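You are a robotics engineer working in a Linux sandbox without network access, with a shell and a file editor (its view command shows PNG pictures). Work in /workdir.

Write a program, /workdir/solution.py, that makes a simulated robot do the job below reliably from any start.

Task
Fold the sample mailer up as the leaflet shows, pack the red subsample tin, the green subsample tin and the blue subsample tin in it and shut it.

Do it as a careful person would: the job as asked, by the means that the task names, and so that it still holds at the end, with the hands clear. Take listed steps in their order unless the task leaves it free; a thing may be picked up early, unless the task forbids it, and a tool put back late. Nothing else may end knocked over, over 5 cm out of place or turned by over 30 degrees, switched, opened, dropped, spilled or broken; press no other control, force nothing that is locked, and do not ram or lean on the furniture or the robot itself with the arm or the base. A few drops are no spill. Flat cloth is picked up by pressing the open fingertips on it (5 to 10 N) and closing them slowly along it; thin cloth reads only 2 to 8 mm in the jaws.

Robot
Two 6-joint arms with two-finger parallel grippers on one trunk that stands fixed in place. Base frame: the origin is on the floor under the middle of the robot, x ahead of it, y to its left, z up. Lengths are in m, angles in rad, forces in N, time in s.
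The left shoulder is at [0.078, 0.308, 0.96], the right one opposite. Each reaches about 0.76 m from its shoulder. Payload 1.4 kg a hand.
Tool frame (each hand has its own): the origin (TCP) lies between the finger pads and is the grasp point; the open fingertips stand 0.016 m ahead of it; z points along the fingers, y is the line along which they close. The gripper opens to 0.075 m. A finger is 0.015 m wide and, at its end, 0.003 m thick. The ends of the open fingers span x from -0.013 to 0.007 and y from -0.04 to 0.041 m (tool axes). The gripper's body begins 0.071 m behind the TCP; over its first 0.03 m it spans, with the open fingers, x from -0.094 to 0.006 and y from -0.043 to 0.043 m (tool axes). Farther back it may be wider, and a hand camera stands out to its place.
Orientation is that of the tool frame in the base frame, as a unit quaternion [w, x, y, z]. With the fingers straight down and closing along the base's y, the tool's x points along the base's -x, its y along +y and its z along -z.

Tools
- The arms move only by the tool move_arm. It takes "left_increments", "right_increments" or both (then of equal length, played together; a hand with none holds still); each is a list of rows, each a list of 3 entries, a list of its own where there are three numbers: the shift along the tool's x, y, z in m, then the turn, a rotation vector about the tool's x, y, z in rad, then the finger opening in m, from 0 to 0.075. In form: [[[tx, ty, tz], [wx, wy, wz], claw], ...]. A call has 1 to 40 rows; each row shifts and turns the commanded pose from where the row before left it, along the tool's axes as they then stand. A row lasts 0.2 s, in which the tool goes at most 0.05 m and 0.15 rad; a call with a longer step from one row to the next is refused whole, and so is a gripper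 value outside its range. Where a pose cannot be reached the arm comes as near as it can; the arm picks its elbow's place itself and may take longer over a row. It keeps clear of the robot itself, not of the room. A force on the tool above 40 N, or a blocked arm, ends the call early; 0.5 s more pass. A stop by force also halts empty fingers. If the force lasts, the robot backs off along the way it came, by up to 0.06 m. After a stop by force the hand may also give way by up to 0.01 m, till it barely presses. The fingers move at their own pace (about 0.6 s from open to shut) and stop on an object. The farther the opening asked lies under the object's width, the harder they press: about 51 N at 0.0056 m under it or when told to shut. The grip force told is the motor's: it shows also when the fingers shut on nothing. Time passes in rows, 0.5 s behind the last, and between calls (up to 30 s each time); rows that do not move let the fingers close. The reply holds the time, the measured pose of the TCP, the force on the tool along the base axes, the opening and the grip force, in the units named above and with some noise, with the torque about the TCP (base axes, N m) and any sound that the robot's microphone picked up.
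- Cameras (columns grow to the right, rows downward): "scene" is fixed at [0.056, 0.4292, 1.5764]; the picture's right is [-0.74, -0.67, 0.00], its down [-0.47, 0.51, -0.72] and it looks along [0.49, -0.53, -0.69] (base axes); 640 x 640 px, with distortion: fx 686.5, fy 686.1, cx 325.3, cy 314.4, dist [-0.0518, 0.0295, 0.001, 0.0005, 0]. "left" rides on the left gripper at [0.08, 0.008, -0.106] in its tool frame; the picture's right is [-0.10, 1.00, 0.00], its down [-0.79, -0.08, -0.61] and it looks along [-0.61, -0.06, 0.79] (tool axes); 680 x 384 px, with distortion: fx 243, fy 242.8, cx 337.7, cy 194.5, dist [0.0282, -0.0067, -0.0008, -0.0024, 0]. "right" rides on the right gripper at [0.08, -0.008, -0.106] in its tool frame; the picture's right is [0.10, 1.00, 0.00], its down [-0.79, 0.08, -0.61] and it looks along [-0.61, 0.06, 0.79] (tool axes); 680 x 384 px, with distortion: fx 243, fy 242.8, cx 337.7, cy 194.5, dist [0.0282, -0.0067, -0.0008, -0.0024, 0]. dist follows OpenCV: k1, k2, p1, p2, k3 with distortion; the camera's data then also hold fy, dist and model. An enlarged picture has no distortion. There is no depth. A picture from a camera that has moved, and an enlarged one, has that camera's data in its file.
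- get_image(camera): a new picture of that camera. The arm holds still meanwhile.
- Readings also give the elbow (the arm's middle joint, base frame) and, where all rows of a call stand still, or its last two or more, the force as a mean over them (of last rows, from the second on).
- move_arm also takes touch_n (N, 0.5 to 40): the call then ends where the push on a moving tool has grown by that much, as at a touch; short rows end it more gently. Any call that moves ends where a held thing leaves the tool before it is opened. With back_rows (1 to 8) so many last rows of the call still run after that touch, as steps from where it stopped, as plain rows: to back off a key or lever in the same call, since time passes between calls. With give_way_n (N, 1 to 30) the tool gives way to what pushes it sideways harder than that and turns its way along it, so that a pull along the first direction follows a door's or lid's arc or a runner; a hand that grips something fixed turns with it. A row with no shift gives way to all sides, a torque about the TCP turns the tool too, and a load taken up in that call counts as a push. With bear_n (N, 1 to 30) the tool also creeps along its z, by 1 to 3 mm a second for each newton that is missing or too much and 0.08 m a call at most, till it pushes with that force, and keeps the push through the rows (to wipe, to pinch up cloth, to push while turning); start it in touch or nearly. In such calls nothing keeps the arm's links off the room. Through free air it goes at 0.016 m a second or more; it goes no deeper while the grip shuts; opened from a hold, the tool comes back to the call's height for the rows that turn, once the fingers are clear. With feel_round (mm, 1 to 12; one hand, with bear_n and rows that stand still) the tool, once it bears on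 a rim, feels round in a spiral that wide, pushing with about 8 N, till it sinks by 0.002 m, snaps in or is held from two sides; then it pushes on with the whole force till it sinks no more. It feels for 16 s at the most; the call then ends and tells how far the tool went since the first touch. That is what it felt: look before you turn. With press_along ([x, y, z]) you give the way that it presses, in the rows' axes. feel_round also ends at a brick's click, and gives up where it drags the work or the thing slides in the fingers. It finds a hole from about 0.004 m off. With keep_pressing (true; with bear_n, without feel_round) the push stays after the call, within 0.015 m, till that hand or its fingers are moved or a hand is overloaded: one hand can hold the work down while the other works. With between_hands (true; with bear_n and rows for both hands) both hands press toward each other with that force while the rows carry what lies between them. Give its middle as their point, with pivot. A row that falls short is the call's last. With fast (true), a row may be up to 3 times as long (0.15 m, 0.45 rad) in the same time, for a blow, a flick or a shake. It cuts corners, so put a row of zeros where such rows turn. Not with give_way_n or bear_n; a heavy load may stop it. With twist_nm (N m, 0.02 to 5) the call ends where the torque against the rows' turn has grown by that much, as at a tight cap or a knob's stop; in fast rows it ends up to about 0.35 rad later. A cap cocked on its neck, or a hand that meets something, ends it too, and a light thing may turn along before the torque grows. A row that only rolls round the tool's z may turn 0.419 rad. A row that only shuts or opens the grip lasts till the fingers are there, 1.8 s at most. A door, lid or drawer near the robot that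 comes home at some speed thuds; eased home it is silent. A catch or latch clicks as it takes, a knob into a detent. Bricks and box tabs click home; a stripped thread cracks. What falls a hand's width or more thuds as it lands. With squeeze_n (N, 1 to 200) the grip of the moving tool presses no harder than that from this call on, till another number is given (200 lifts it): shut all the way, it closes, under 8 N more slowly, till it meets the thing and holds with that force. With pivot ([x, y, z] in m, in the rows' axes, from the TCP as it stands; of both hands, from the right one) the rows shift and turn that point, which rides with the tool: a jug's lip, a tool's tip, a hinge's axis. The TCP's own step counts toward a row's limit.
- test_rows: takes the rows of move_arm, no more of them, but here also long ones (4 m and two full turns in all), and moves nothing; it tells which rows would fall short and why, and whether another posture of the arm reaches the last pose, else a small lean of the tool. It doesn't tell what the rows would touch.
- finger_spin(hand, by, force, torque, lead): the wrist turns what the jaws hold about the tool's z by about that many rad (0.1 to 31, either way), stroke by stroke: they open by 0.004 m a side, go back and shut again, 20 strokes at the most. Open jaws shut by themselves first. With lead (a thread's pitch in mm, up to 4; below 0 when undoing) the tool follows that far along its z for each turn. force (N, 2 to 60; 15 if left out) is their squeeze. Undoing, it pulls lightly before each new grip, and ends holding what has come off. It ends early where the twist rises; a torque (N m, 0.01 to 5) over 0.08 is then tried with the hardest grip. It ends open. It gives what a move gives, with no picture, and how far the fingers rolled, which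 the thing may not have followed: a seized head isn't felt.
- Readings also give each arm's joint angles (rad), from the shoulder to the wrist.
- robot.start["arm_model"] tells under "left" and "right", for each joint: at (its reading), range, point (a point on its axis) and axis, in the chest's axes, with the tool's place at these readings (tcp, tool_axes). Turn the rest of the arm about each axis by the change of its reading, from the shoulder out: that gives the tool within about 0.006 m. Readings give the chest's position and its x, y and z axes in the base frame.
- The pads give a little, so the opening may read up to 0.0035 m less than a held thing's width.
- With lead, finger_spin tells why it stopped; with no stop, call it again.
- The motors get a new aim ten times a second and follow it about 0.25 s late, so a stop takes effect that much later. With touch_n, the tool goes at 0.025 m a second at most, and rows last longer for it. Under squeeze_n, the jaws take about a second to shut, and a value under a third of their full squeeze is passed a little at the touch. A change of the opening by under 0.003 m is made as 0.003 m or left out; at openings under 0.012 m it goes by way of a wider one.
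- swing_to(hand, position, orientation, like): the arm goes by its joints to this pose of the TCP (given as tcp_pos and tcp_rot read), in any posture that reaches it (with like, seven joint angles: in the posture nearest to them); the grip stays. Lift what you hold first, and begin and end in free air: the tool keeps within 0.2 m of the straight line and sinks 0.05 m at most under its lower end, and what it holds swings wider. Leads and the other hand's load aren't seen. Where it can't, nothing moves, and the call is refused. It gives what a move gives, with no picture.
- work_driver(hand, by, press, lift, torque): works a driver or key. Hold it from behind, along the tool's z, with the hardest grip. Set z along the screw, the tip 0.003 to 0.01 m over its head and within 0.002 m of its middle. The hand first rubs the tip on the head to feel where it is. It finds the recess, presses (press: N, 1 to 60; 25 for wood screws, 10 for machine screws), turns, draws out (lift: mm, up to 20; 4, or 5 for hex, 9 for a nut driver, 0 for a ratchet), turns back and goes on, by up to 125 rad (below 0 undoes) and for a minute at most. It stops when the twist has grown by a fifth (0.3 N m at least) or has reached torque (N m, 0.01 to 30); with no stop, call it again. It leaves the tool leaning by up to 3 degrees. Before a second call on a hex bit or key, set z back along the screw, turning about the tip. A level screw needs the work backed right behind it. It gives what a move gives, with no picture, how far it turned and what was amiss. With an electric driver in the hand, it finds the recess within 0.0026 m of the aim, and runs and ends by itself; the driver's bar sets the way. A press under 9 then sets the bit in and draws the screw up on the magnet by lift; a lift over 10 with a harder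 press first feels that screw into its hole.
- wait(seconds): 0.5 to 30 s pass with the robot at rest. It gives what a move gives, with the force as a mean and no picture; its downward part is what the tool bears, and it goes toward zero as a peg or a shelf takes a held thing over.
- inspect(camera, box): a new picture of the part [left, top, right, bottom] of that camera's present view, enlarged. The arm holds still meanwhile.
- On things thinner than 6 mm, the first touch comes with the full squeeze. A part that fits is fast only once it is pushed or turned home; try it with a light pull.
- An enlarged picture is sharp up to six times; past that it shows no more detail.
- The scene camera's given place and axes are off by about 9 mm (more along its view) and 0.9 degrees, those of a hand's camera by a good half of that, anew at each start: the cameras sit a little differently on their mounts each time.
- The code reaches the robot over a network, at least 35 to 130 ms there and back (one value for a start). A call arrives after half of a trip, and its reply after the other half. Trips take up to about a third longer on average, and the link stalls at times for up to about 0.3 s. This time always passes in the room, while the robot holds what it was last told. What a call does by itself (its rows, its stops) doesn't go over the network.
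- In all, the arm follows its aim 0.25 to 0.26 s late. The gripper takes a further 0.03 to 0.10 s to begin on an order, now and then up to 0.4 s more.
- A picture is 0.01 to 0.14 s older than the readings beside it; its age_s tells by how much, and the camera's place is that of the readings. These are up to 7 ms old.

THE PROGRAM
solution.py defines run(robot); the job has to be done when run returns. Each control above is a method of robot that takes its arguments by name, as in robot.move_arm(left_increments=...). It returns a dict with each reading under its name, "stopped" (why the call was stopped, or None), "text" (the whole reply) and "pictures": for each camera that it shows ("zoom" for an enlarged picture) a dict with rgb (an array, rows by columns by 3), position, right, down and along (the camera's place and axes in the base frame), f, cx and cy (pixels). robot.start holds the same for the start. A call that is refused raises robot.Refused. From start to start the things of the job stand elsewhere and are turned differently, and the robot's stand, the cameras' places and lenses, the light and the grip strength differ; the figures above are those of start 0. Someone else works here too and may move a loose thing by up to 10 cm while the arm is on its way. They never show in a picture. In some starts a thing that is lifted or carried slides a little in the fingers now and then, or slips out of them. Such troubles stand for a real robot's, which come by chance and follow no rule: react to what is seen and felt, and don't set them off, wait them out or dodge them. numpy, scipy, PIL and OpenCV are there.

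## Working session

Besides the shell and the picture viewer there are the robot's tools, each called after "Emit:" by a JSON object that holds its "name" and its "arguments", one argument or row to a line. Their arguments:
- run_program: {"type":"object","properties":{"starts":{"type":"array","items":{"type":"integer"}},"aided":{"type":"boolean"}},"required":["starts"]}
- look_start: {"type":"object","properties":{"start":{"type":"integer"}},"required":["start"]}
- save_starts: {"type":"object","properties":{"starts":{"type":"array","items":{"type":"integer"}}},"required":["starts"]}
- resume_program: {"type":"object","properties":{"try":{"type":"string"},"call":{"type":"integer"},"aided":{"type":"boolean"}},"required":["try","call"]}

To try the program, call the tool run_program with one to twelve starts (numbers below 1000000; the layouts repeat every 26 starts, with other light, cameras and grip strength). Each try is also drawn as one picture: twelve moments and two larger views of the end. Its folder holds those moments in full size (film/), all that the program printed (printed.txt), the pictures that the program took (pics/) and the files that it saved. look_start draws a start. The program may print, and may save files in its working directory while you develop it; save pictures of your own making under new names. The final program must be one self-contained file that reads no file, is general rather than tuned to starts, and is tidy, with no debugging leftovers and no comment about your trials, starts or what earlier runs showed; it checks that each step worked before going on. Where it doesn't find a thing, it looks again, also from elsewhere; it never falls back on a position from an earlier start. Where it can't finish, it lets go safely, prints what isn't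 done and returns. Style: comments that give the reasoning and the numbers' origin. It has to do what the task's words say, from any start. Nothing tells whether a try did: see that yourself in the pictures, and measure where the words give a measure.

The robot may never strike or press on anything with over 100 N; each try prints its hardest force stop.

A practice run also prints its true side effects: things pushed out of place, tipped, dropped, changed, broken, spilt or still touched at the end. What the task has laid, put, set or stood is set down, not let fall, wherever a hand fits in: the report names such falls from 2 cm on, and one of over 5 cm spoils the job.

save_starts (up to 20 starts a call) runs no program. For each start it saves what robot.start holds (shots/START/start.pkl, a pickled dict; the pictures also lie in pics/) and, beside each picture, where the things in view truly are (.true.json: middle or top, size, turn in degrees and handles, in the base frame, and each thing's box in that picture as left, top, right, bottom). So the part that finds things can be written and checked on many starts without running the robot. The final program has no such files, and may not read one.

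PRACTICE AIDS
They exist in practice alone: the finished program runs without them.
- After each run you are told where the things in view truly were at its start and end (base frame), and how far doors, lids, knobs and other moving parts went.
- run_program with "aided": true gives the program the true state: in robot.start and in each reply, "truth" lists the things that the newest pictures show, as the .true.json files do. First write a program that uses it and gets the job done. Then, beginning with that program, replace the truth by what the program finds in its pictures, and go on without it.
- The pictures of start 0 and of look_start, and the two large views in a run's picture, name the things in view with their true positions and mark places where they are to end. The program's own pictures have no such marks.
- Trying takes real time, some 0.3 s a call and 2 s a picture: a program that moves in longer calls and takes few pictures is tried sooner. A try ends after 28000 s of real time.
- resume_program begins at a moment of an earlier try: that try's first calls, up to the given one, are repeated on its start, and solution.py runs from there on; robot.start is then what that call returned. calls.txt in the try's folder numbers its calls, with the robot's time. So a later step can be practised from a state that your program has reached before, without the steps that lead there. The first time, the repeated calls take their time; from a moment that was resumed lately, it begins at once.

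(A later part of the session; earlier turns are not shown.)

View /workdir/v/m.png

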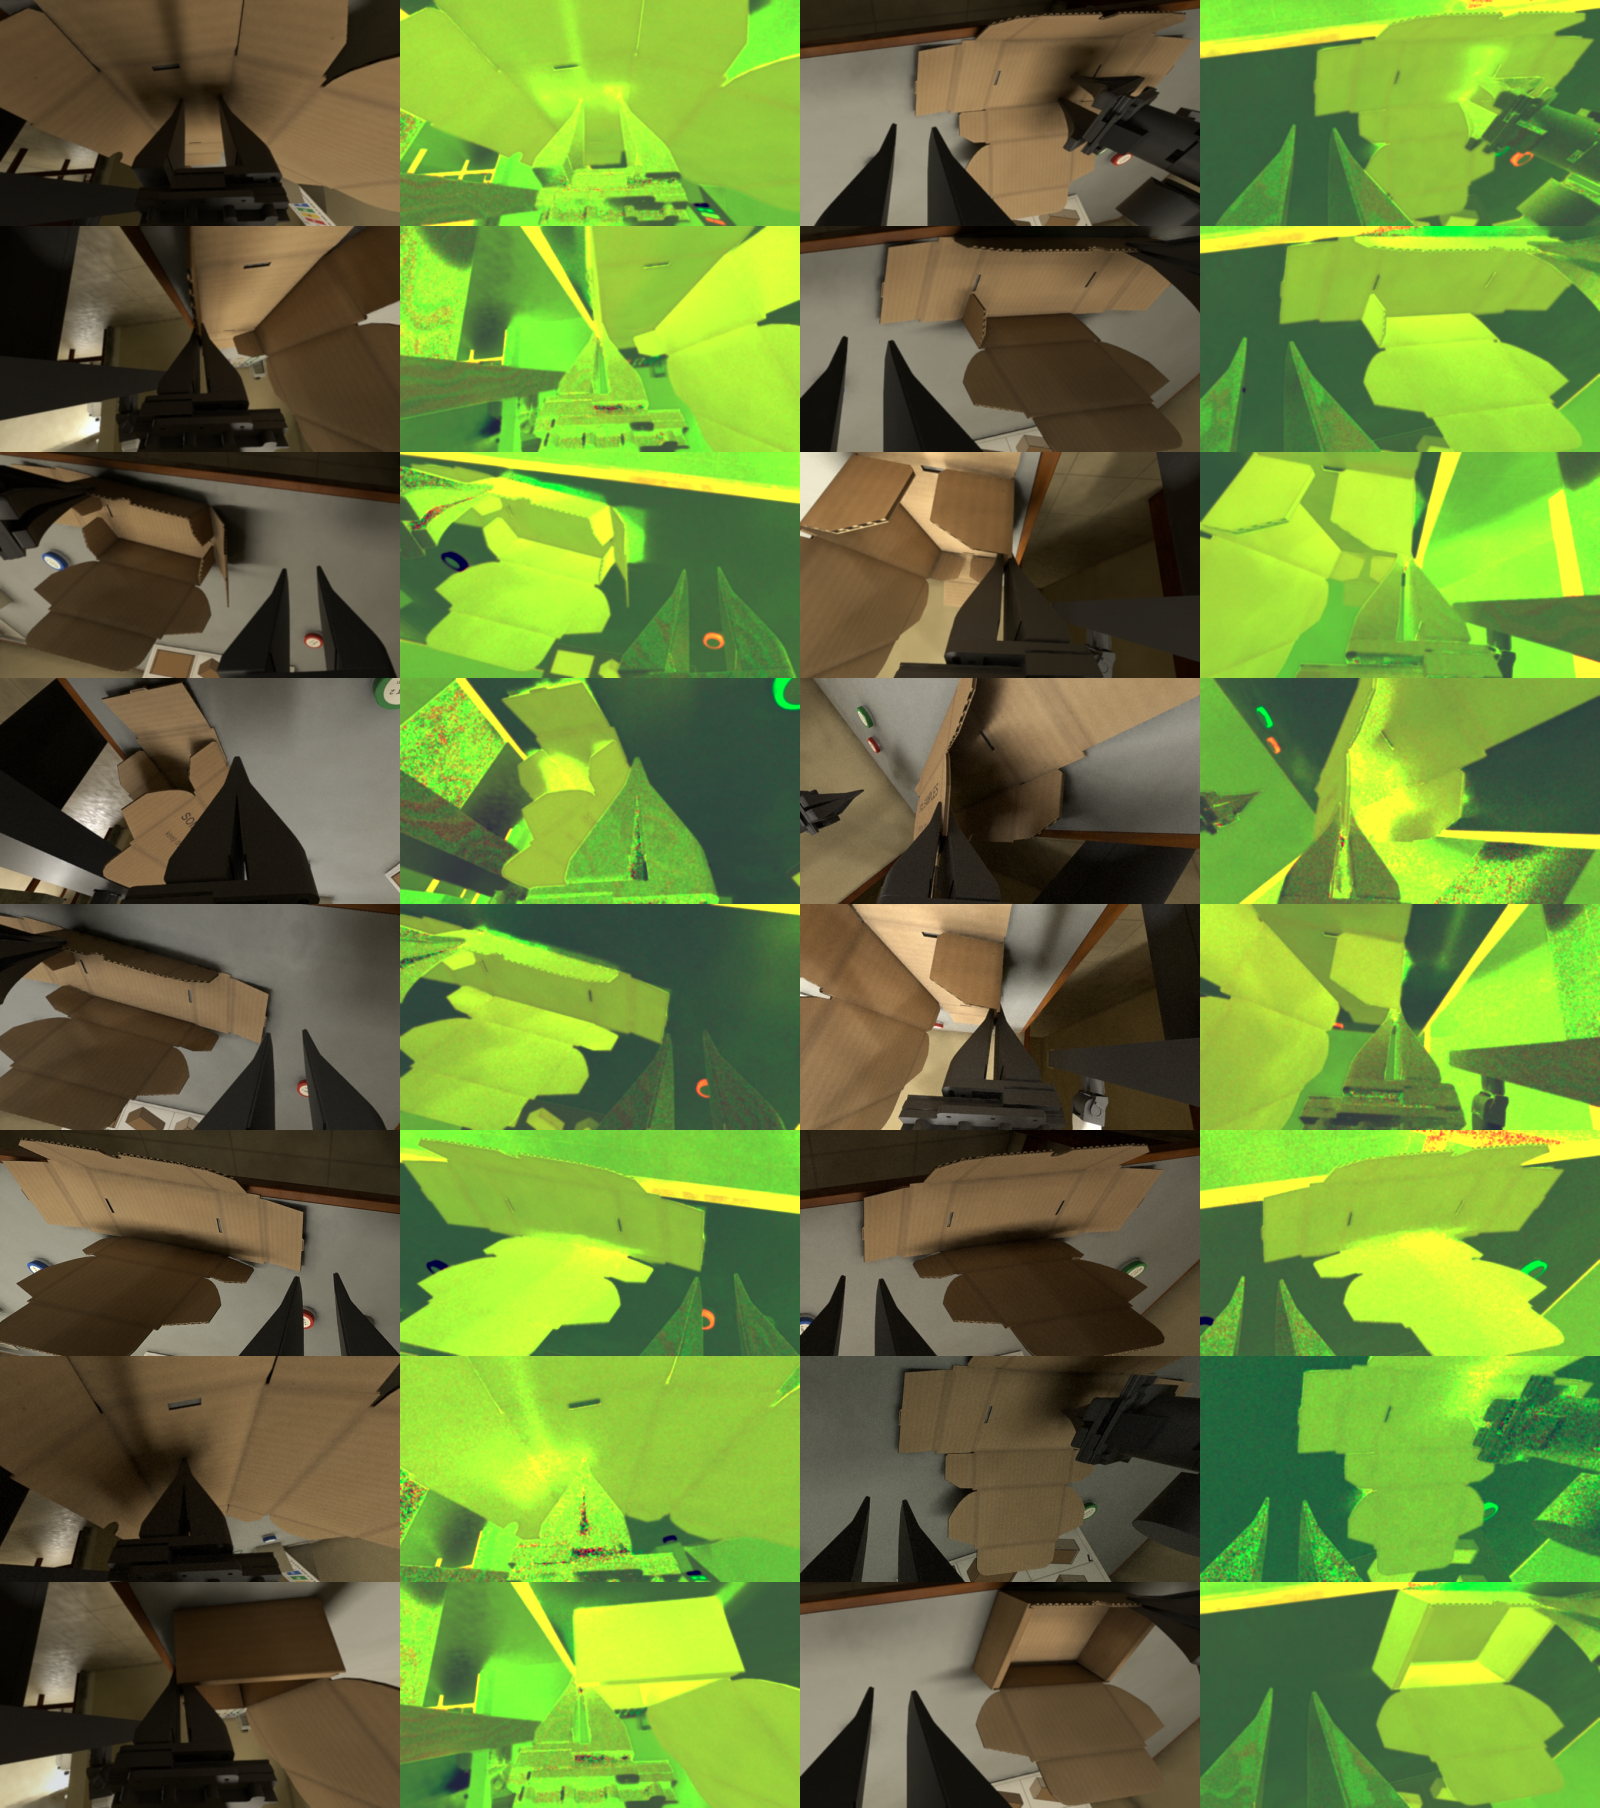

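```bash
cd /workdir && wc -l src/*.py && cat src/d_see.py
```

```text
   386 src/a_arm.py
   243 src/b_cal.py
   123 src/c_mailer.py
   182 src/d_see.py
   177 src/dev.py
   619 src/e_hands.py
   257 src/f_job.py
  1987 total


# ---------------------------------------------------------------- seeing the folds

def outline_samples(spacing=8.0):
    """Points along both faces' edges of all panels: panel, place (mm), direction, and whether on its crease."""
    rows = []
    for number, (name, (parent, way, crease, outline)) in enumerate(PANELS.items()):
        children = [(way, crease) for mother, way, crease, _ in PANELS.values() if mother == name]
        for a, b in zip(np.array(outline), np.roll(outline, -1, 0)):
            count, middle = max(1, round(np.linalg.norm(b - a) / spacing)), (a + b) / 2
            if not any(abs(middle @ way - crease) < 0.5 for way, crease in children):
                creased = parent is not None and abs(middle @ way - crease) < 0.5
                rows += [(number, [*(a + (b - a) * (k + 0.5) / count), face], [*(b - a) / count, 0], creased)
                         for k in range(count) for face in (1.4, -1.4)]
    return [np.array(column) for column in zip(*rows)]


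EDGE_PANEL, EDGE_PLACE, EDGE_ALONG, EDGE_CREASED = outline_samples()
# Every outline is given eight corners, by splitting its last side, so that all are worked on at once.
OUTLINES = np.array([[(*corner, 0) for corner in [*outline, *np.linspace(outline[-1], outline[0], 10 - len(outline))[1:-1]]]
                     for *_, outline in PANELS.values()]) / 1000


class Shape:
    """The mailer's panels and edges in the base frame."""

    def __init__(self, mailer):
        axes, origins = (np.array(column) for column in zip(*map(mailer.frame, PANELS)))
        self.corners = OUTLINES @ axes.transpose(0, 2, 1) + origins[:, None]
        self.normals = axes[:, :, 2]
        self.points = np.einsum("nij,nj->ni", axes[EDGE_PANEL], EDGE_PLACE / 1000) + origins[EDGE_PANEL]
        self.along = np.einsum("nij,nj->ni", axes[EDGE_PANEL], EDGE_ALONG / 1000)
        # A crease shows as an edge only once it is bent, and less surely than a cut.
        bent = np.abs([mailer.angles[name] for name in PANELS])[EDGE_PANEL]
        self.weights = np.where(EDGE_CREASED, np.clip((bent - 15) / 30, 0, 0.7), 1)

    def across(self, eye, rays):
        """Per panel, which rays from the eye pass through it; and how far each panel's plane is from the eye."""
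        corners = self.corners - eye
        heights = (corners[:, 0] * self.normals).sum(1)
        sides = np.cross(corners, np.roll(corners, -1, 1)) * np.sign(heights)[:, None, None]
        return (sides.transpose(1, 0, 2).astype(np.float32) @ rays.T.astype(np.float32)).min(0) > 0, heights


def hand_hulls(arm, own):
    """Convex point sets that hold a hand's fingers and body, and for the other hand its wrist and camera."""
    def box(*spans):
        return np.array(list(itertools.product(*spans))) / 1000

    half = arm.width * 500
    parts = [np.concatenate([box((8, wide), (side * (half - 2), side * (half + thick)), (back,)) for back, wide, thick in pair])
             for side in (1, -1) for pair in (((3, -8, 4), (-40, -42, 15)), ((-40, -42, 15), (-62, -96, 29)))]
    parts.append(box((12, -96), (-50, 50), (-68, -110)))
    if not own:
        parts += [box((-38, 38), (-38, 38), (-100, -280)), box((0, 108), (-24, 24), (-112, -155))]
    return [arm.tip + part @ arm.axes.T for part in parts]


def tints(rgb):
    """Redness and yellowness: log ratios of the channels, which shade leaves nearly alone."""
    return -np.diff(np.log(rgb + 2), axis=-1)


class Evidence:
    """What an enlarged picture says of where there is card and where edges run."""

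    def __init__(self, view, grey, hulls):
        self.view = view
        self.free = np.ones(view.rgb.shape[:2], np.uint8)
        for hull in hulls:
            cv2.fillConvexPoly(self.free, cv2.convexHull(view.project(hull)[0].astype(np.int32)), 0)
        smooth = cv2.GaussianBlur(view.rgb, (0, 0), 1.6)
        red, bright = tints(smooth)[..., 0] - grey[0], smooth[..., 1]
        # Card is 0.17 to 0.4 redder than the table; floor and walls 0.1, the table's rim 0.6.
        card = np.clip(np.minimum(red - 0.125, 0.55 - red) / 0.05, -1, 1) * np.clip((bright - 12) / 25, 0, 1) * self.free
        row, column = np.mgrid[3:card.shape[0]:7, 3:card.shape[1]:7].reshape(2, -1)
        pic, known = view.picture, card[row, column] != 0
        self.rays = (np.c_[(column - pic["cx"]) / pic["f"], (row - pic["cy"]) / pic["f"], np.ones(len(row))] @ view.axes.T)[known]
        self.card = card[row, column][known]
        # Slopes of brightness and of redness, as shares of the steepest slope nearby.
        slopes = np.dstack([cv2.Sobel(image, cv2.CV_32F, *order, scale=1 / 8) for image in (
            np.log(cv2.GaussianBlur(view.rgb.mean(2), (0, 0), 0.8) + 10), 2 * red.astype(np.float32) * bright / (bright + 25))
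            for order in ((1, 0), (0, 1))])
        steep = np.linalg.norm(slopes, axis=2)
        self.slopes = slopes / (cv2.dilate(steep, np.ones((7, 7))) + 0.012 + 2 * np.median(steep))[..., None]

    def edges(self, shape, reach):
        """The edge points that the picture shows, their weights, and how well each lies on an edge within reach pixels."""
        eye = self.view.place
        pixels, shown = self.view.project(shape.points)
        index = np.flatnonzero(shown & (shape.weights > 0))
        index = index[self.free[tuple(pixels[index, ::-1].astype(int).T)] > 0]
        rays = shape.points[index] - eye
        through, heights = shape.across(eye, rays)
        index = index[~(through & ((shape.normals @ rays.T - heights[:, None]) * np.sign(heights)[:, None] > 0.0005)).any(0)]
        if not len(index):
            return index, np.zeros(0), np.zeros(0)
        along = self.view.project(shape.points[index] + 0.1 * shape.along[index])[0] - pixels[index]
        length = np.linalg.norm(along, axis=1) + 1e-9
        normal = along[:, ::-1] * [1, -1] / length[:, None]
        offsets = np.linspace(-1, 1, 5)
        where = (pixels[index] + reach * offsets[:, None, None] * normal).astype(np.float32)
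        slopes = cv2.remap(self.slopes, where[..., 0], where[..., 1], cv2.INTER_LINEAR)
        found = np.hypot((slopes[..., :2] * normal).sum(2), (slopes[..., 2:] * normal).sum(2))
        return index, shape.weights[index] * np.minimum(length, 1), (found * (1 - 0.3 * offsets[:, None] ** 2)).max(0)

    def score(self, shape, reach):
        index, weights, found = self.edges(shape, reach)
        return 0.15 * self.card @ shape.across(self.view.place, self.rays)[0].any(0) + 1.5 * weights @ (found - 0.35)


# Turning a panel while the next one out keeps its bearing.
COUPLES = [("back", "lid"), ("lid", "tuck")] + [(f"{hand} {a}", f"{hand} {b}") for hand in HANDS
                                               for a, b in (("outer", "top"), ("outer", "inner"), ("top", "inner"))]


class Fit:
    """The search for the pose and angles that explain the pictures best."""

    def __init__(self, evidence, guess, expected, fixed):
        self.evidence, self.guess, self.best, self.expected = evidence, guess, guess, expected
        self.names = [name for name in PANELS if name != "base" and name not in fixed]
        self.reach, self.top = None, None

    def score(self, mailer):
        shape = Shape(mailer)
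        total = sum(evidence.score(shape, self.reach) for evidence in self.evidence)
        for name in self.names:     # a crease that was left alone has seldom moved by more than a few degrees
            weight, spread = (1.5, 12) if name in self.expected else (3, 5)
            total -= weight * math.log1p(((mailer.angles[name] - self.guess.angles[name]) / spread) ** 2)
        return total - 3000 * max(0, TABLE - 0.001 - shape.corners[..., 2].min())

    def changed(self, change, size):
        """The best so far, changed in u, v (mm), yaw or creases (degrees)."""
        best, by = self.best, {name: size * share for name, share in change.items()}
        return Mailer(best.at(by.get("u", 0), by.get("v", 0), 0), best.yaw + by.get("yaw", 0),
                      {name: angle + by.get(name, 0) for name, angle in best.angles.items()})

    def consider(self, mailers):
        scores = [self.score(mailer) for mailer in mailers]
        better = max(scores) > self.top
        if better:
            self.top, self.best = max(scores), mailers[int(np.argmax(scores))]
        return better

    def within(self, reach):
        self.reach = reach
        self.top = self.score(self.best)

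    def climb(self, changes, sizes):
        for size in sizes:
            moving = changes
            for _ in range(8):
                moving = [change for change in moving if self.consider([self.changed(change, size), self.changed(change, -size)])]
                if len(changes) < 6 and moving:
                    moving = changes

    def scan(self, change, span, step):
        self.consider([self.changed(change, size) for size in np.arange(-span, span + 1, step)])

    def run(self):
        pose = [{"u": 1}, {"v": 1}, {"yaw": 0.5}]
        folds = [{name: 1} for name in self.names] + [{a: 1, b: -1} for a, b in COUPLES if {a, b} <= set(self.names)]
        worked = [change for change in folds if set(change) <= set(self.expected)]
        self.within(5)
        self.climb(pose, (12, 6))
        for change in worked:
            self.scan(change, 60, 4)
        self.climb(pose, (6, 3))
        self.climb(folds, (4,))
        self.within(3)
        self.climb(pose, (2,))
        for change in folds:
            self.scan(change, *((90, 3) if change in worked else (48, 4)))
        self.climb(pose + folds, (2, 2))
        self.within(1.5)
        self.climb(pose + folds, (1, 1, 0.5))
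        return self.best


COLOURS = ("red", "green", "blue")
```

```bash
cd /workdir && cat ev.py && cat src/c_mailer.py && cat ds.py k.py
```

```text
"""python3 ev.py runs [sel=a:b] [show=call,..] [noise]"""
import sys,time,os
os.environ['OPENBLAS_NUM_THREADS']='1'
exec(open('/workdir/ds.py').read()); cv2.setNumThreads(1)
opt=dict((a.split('=')+[1])[:2] for a in sys.argv[2:])
class H: pass
GREY={}
def grey_of(d,e,i):
    if (d,i) not in GREY:
        run=d
        for dd,ee in entries(os.path.basename(d),'blank'):
            V=load_view(dd,ee['views'][i]); m=Mailer(*ee['truth']); g=np.array([[x,y,TABLE] for x in np.arange(.42,.62,.01) for y in np.arange(-.45,.4,.01)])
            px,ok=V.project(g); c=V.sample(px[ok][None])[0]; t=tints(c[c[:,1]>np.percentile(c[:,1],50)]); t=t[t[:,0]<np.percentile(t[:,0],20)+0.06]; GREY[d,i]=np.median(t,0)
        if (d,i) not in GREY: GREY[d,i]=grey_of([x for x,_ in entries('1??_'+d.split('_')[-1],'blank')][-1],e,i)
    return GREY[d,i]
def evidence(d,e):
    hs={}
    for h,(tip,ax,w) in e['hands'].items(): hs[h]=H(); hs[h].tip,hs[h].axes,hs[h].width=tip,ax,w
    return [Evidence(load_view(d,v),grey_of(d,e,i),[x for h in HANDS for x in hand_hulls(hs[h],h==HANDS[i])]) for i,v in enumerate(e['views'][:2])]
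def fixed_of(e): return [f'{h} {p}' for h in e['latched'] for p in ('outer','top','inner','front ear','back ear')]
def draw(E,m,W=680):
    out=[]
    for x in E:
        im=(255*(x.view.picture['rgb']/255.)**0.7*(0.75+0.25*x.free[...,None])).astype(np.uint8); sh=Shape(m); ix,w,f=x.edges(sh,1.5)
        for p,ff in zip(x.view.project(sh.points[ix])[0],f): cv2.circle(im,tuple(p.round().astype(int)),1,(0,255,0) if ff>.35 else (255,0,60),-1)
        out.append(cv2.resize(im,(W,W*384//680),interpolation=cv2.INTER_AREA))
    return np.hstack(out)
def one(de):
    d,e=de; t=time.time(); E=evidence(d,e); g=Mailer(*e['guess']); T=Mailer(*e['truth'])
    if 'noise' in opt:
        r=np.random.default_rng(e['call']); g=Mailer(g.at(*r.normal(0,float(opt['noise']),2),0),g.yaw+r.normal(0,float(opt['noise'])/4),{k:v+(r.normal(0,2) if k not in fixed_of(e) else 0) for k,v in g.angles.items()})
    F=Fit(E,g,e['expected'],fixed_of(e)); m=F.run(); p=T.flat('base',m.centre)
    err={k:m.angles[k]-T.angles[k] for k in e['seen'] if k not in fixed_of(e)}; un={k:m.angles[k] for k in F.names if k not in e['seen'] and (k in e['expected'] or abs(m.angles[k]-g.angles[k])>6)}
    ts=F.score(m.placed(T).folded({k:T.angles[k] for k in err}))-F.top
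    return dict(run=d[-11:].lstrip('/s'),call=e['call'],pose=np.r_[p[:2],wrap(m.yaw-T.yaw)],err=err,un=un,t=time.time()-t,ts=ts,tilt=e['tilt'],posed=e['posed'],T=T.angles,img=draw(E,m,int(opt.get('w',680))) if 'show' in opt else None)
if __name__=='__main__':
    D=[(d,e) for d,e in entries(sys.argv[1]) if 'hands' in e and (e['tilt'] or 0)<8]
    if 'show' in opt: D=[x for x in D if x[1]['call'] in eval(opt['show']+',')]
    if 'sel' in opt: D=eval('D['+opt['sel']+']')
    from multiprocessing import Pool
    R=Pool(2).map(one,D,1); lim=float(opt.get('lim',5))
    for r in R:
        bad={k:v for k,v in r['err'].items() if abs(v)>lim}
        if bad or 'show' in opt or 'all' in opt or r['posed'] and (np.abs(r['pose'])>[3,3,1.6]).any():
            print(r['run'],r['call'],np.round(r['pose'],1),f"t{r['tilt']}"*bool(r['tilt']),' '.join(f"{LONG[k]}{r['T'][k]:.0f}{v:+.0f}" for k,v in bad.items()),'|',' '.join(f'{LONG[k]}={v:.0f}' for k,v in r['un'].items()),f"ts{r['ts']:.0f}")
    P=np.array([r['pose'] for r in R if r['posed']]); print(len(R),'pose',P.mean(0).round(1),P.std(0).round(1),'time',round(np.mean([r['t'] for r in R]),1))
    print(' '.join(f"{LONG[k]}{np.median(x):+.1f}±{np.percentile(np.abs(x),90):.0f}" for k in PANELS for x in [[r['err'][k] for r in R if k in r['err']]] if x))
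    if 'show' in opt: Image.fromarray(np.vstack([r['img'] for r in R])).save('v/m.png')


# ---------------------------------------------------------------- the mailer

def mirrored(half):
    return half + [(-u, v) for u, v in reversed(half)]


EAR = [(90, 54.5), (132.5, 54.5), (136.7, 58.5), (136.7, 91.5), (112.5, 105.7), (90, 107.3)]

# The blank as measured flat (mm): u runs along the front wall, v toward the lid.
# Each panel: its parent, the way it extends from its crease, the crease's place that way, its outline.
PANELS = {
    "base": (None, (0, 0), 0, mirrored([(93.2, -51.5), (93.2, 51.5)])),
    "front": ("base", (0, -1), 51.5, mirrored([(90, -109.3), (90, -51.5)])),
    "back": ("base", (0, 1), 51.5, mirrored([(90, 51.5), (90, 109.4)])),
    "lid": ("back", (0, 1), 109.4, mirrored([(81.7, 109.4), (81.7, 209.2)])),
    "tuck": ("lid", (0, 1), 209.2, mirrored([(76.7, 209.2), (76.7, 238), (73.8, 249), (65.7, 257), (55, 260)])),
}
for _hand, _side in (("right", 1), ("left", -1)):
    for _name, _parent, _crease, _outline in (
            ("front ear", "front", 90, [(u, -v) for u, v in reversed(EAR)]),
            ("back ear", "back", 90, EAR),
            ("outer", "base", 93.2, [(93.2, -51.5), (101, -52.7), (151.3, -52.7), (151.3, 52.7), (101, 52.7), (93.2, 51.5)]),
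            ("top", f"{_hand} outer", 151.3, [(151.3, -48.5), (158, -48.3), (158, 48.3), (151.3, 48.5)]),
            ("inner", f"{_hand} top", 158, [(158, -48.3), (213.7, -46), (213.7, 46), (158, 48.3)]),
            ("wing", "lid", 81.7, [(81.7, 111.5), (92, 114), (106.4, 123.6), (115.4, 132.1), (130.2, 154.2),
                                   (130.2, 185.7), (81.7, 202)])):
        PANELS[f"{_hand} {_name}"] = (_parent, (_side, 0), _crease, [(_side * u, v) for u, v in _outline[::_side]])


MIDDLE = np.array([0, 48, 0])       # the flat blank turns in the least room about this point (mm)


def within(outline, points, margin=0.0):
    """Which points (mm) lie in a convex, anticlockwise outline, at least margin from its edge."""
    corners = np.array(outline, float)
    along = unit(np.roll(corners, -1, 0) - corners)
    offset = points[..., None, :2] - corners
    return (along[:, 0] * offset[..., 1] - along[:, 1] * offset[..., 0]).min(-1) > margin


class Mailer:
    """The mailer's pose on the table and the angle of each crease (degrees, 0 is flat)."""

    def __init__(self, centre, yaw, angles=()):
        self.centre, self.yaw = np.array(centre, float), yaw
        self.angles = {**dict.fromkeys(PANELS, 0.0), **dict(angles)}
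        self.axes = rot("z", yaw)
        self.frames = {}

    def folded(self, angles):
        return Mailer(self.centre, self.yaw, {**self.angles, **angles})

    def placed(self, other):
        """The same folds where the other one stands."""
        return Mailer(other.centre, other.yaw, self.angles)

    def toward(self, other, share):
        """Part of the way to another pose, turning about the flat blank's middle."""
        yaw = self.yaw + share * wrap(other.yaw - self.yaw)
        middle = self.at(*MIDDLE) + share * (other.at(*MIDDLE) - self.at(*MIDDLE))
        return Mailer(middle - rot("z", yaw) @ MIDDLE / 1000, yaw, self.angles)

    def corners(self):
        return np.array([self.on(name, *corner) for name in PANELS for corner in PANELS[name][3]])

    def rolled(self, hand):
        """The angle through which a side's inner wall has gone in all."""
        return sum(self.angles[f"{hand} {part}"] for part in ("outer", "top", "inner"))

    def at(self, u, v, z):
        """A point given in mm from the middle of the base, z from the table."""
        return self.centre + self.axes @ [u, v, z] / 1000

    def frame(self, name):
        """Axes and origin that take a panel's flat coordinates to where it now is."""
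        if name not in self.frames:
            parent, way, crease, _ = PANELS[name]
            if parent is None:
                self.frames[name] = self.axes, self.centre + UP * CARD / 2
            else:
                axes, origin = self.frame(parent)
                way = np.array([*way, 0.0])
                fold = rot(np.cross(way, UP), self.angles[name])
                self.frames[name] = axes @ fold, origin + axes @ (way - fold @ way) * crease / 1000
        return self.frames[name]

    def on(self, name, u, v, z=0.0):
        """A point of a panel; z (mm) counts from the card's middle toward the box's inside."""
        axes, origin = self.frame(name)
        return origin + axes @ [u, v, z] / 1000

    def flat(self, name, points):
        """Points in a panel's flat coordinates (mm)."""
        axes, origin = self.frame(name)
        return (points - origin) @ axes * 1000

    def normal(self, name):
        """The way in which a panel folds further."""
        return self.frame(name)[0][:, 2]

    def hand(self, spin=0, lean_u=0, lean_v=0):
        """Tool axes. Unspun, the camera is toward the front wall and the jaws close along u;
        spun by 90 it is toward +u. The hand's body then leans toward +u and toward +v."""
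        return self.axes @ rot("x", -lean_v) @ rot("y", lean_u) @ rot("z", spin + 90) @ DOWN


def finger_edges(opening=0.0, length=50):
    """Points on the outer edges of both fingers, from the point between the tips, in tool axes (m)."""
    back = np.arange(0, length + 1, 1.0)
    thick = np.interp(back, (0, 20, 40, 55), (2.5, 7, 12.5, 22)) + opening * 500
    wide = np.interp(back, (0, 40, 60), (-6, -40, -94))
    return np.concatenate([np.c_[x + 0 * back, side * thick, -back] for x in (6, wide) for side in (1, -1)]) / 1000


def touching(mailer, name, u, v, axes, force=0.0, drag=(0, 0), also=()):
    """The aim at which shut fingers, their tip behind (u, v), just bear on a panel's outer face."""
    frame = mailer.frame(name)[0]
    tip = mailer.on(name, u, v)
    points = mailer.flat(name, tip + finger_edges() @ axes.T)
    over = np.any([within(PANELS[panel][3], points) for panel in (name, *also)], 0)
    return Aim(tip - frame[:, 2] * (points[over, 2].max() / 1000 + CARD / 2), axes, 0.0, frame @ [*drag, force])
# dataset access for the perception
exec(open('/workdir/k.py').read())
from PIL import Image
_F={}
def files(d):
    if d not in _F: _F[d]=sorted((f for f in glob.glob(d+'/pics/*.png') if not f.split('/')[-1].startswith('000_')),key=lambda p:int(p.split('/')[-1].split('_')[0]))
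    return _F[d]
def load_view(d,v):
    f=files(d)[v[0]]; J=json.load(open(f[:-3]+'json')); J['rgb']=np.array(Image.open(f).convert('RGB')); V=View(J); V.place,V.axes=v[1],v[2]; V.file=f; return V
def entries(pat,kind='look'):
    for d in sorted(sum([glob.glob('/workdir/runs/'+p+'*') for p in pat.split(',')],[])):
        if os.path.exists(d+'/data.pkl'):
            for e in pickle.load(open(d+'/data.pkl','rb')):
                if e['kind']==kind: yield d,e
import pickle,json,os,numpy as np
exec(''.join(open(f'/workdir/src/{n}.py').read() for n in ('a_arm','b_cal','c_mailer','d_see','e_hands','f_job','dev'))); exec(open('/workdir/geo.py').read())
def shot(n):
    st=pickle.load(open(f'/workdir/shots/{n}/start.pkl','rb')); st['truth']=json.load(open(f'/workdir/shots/{n}/pics/000_scene.true.json'))['things']; return st
```

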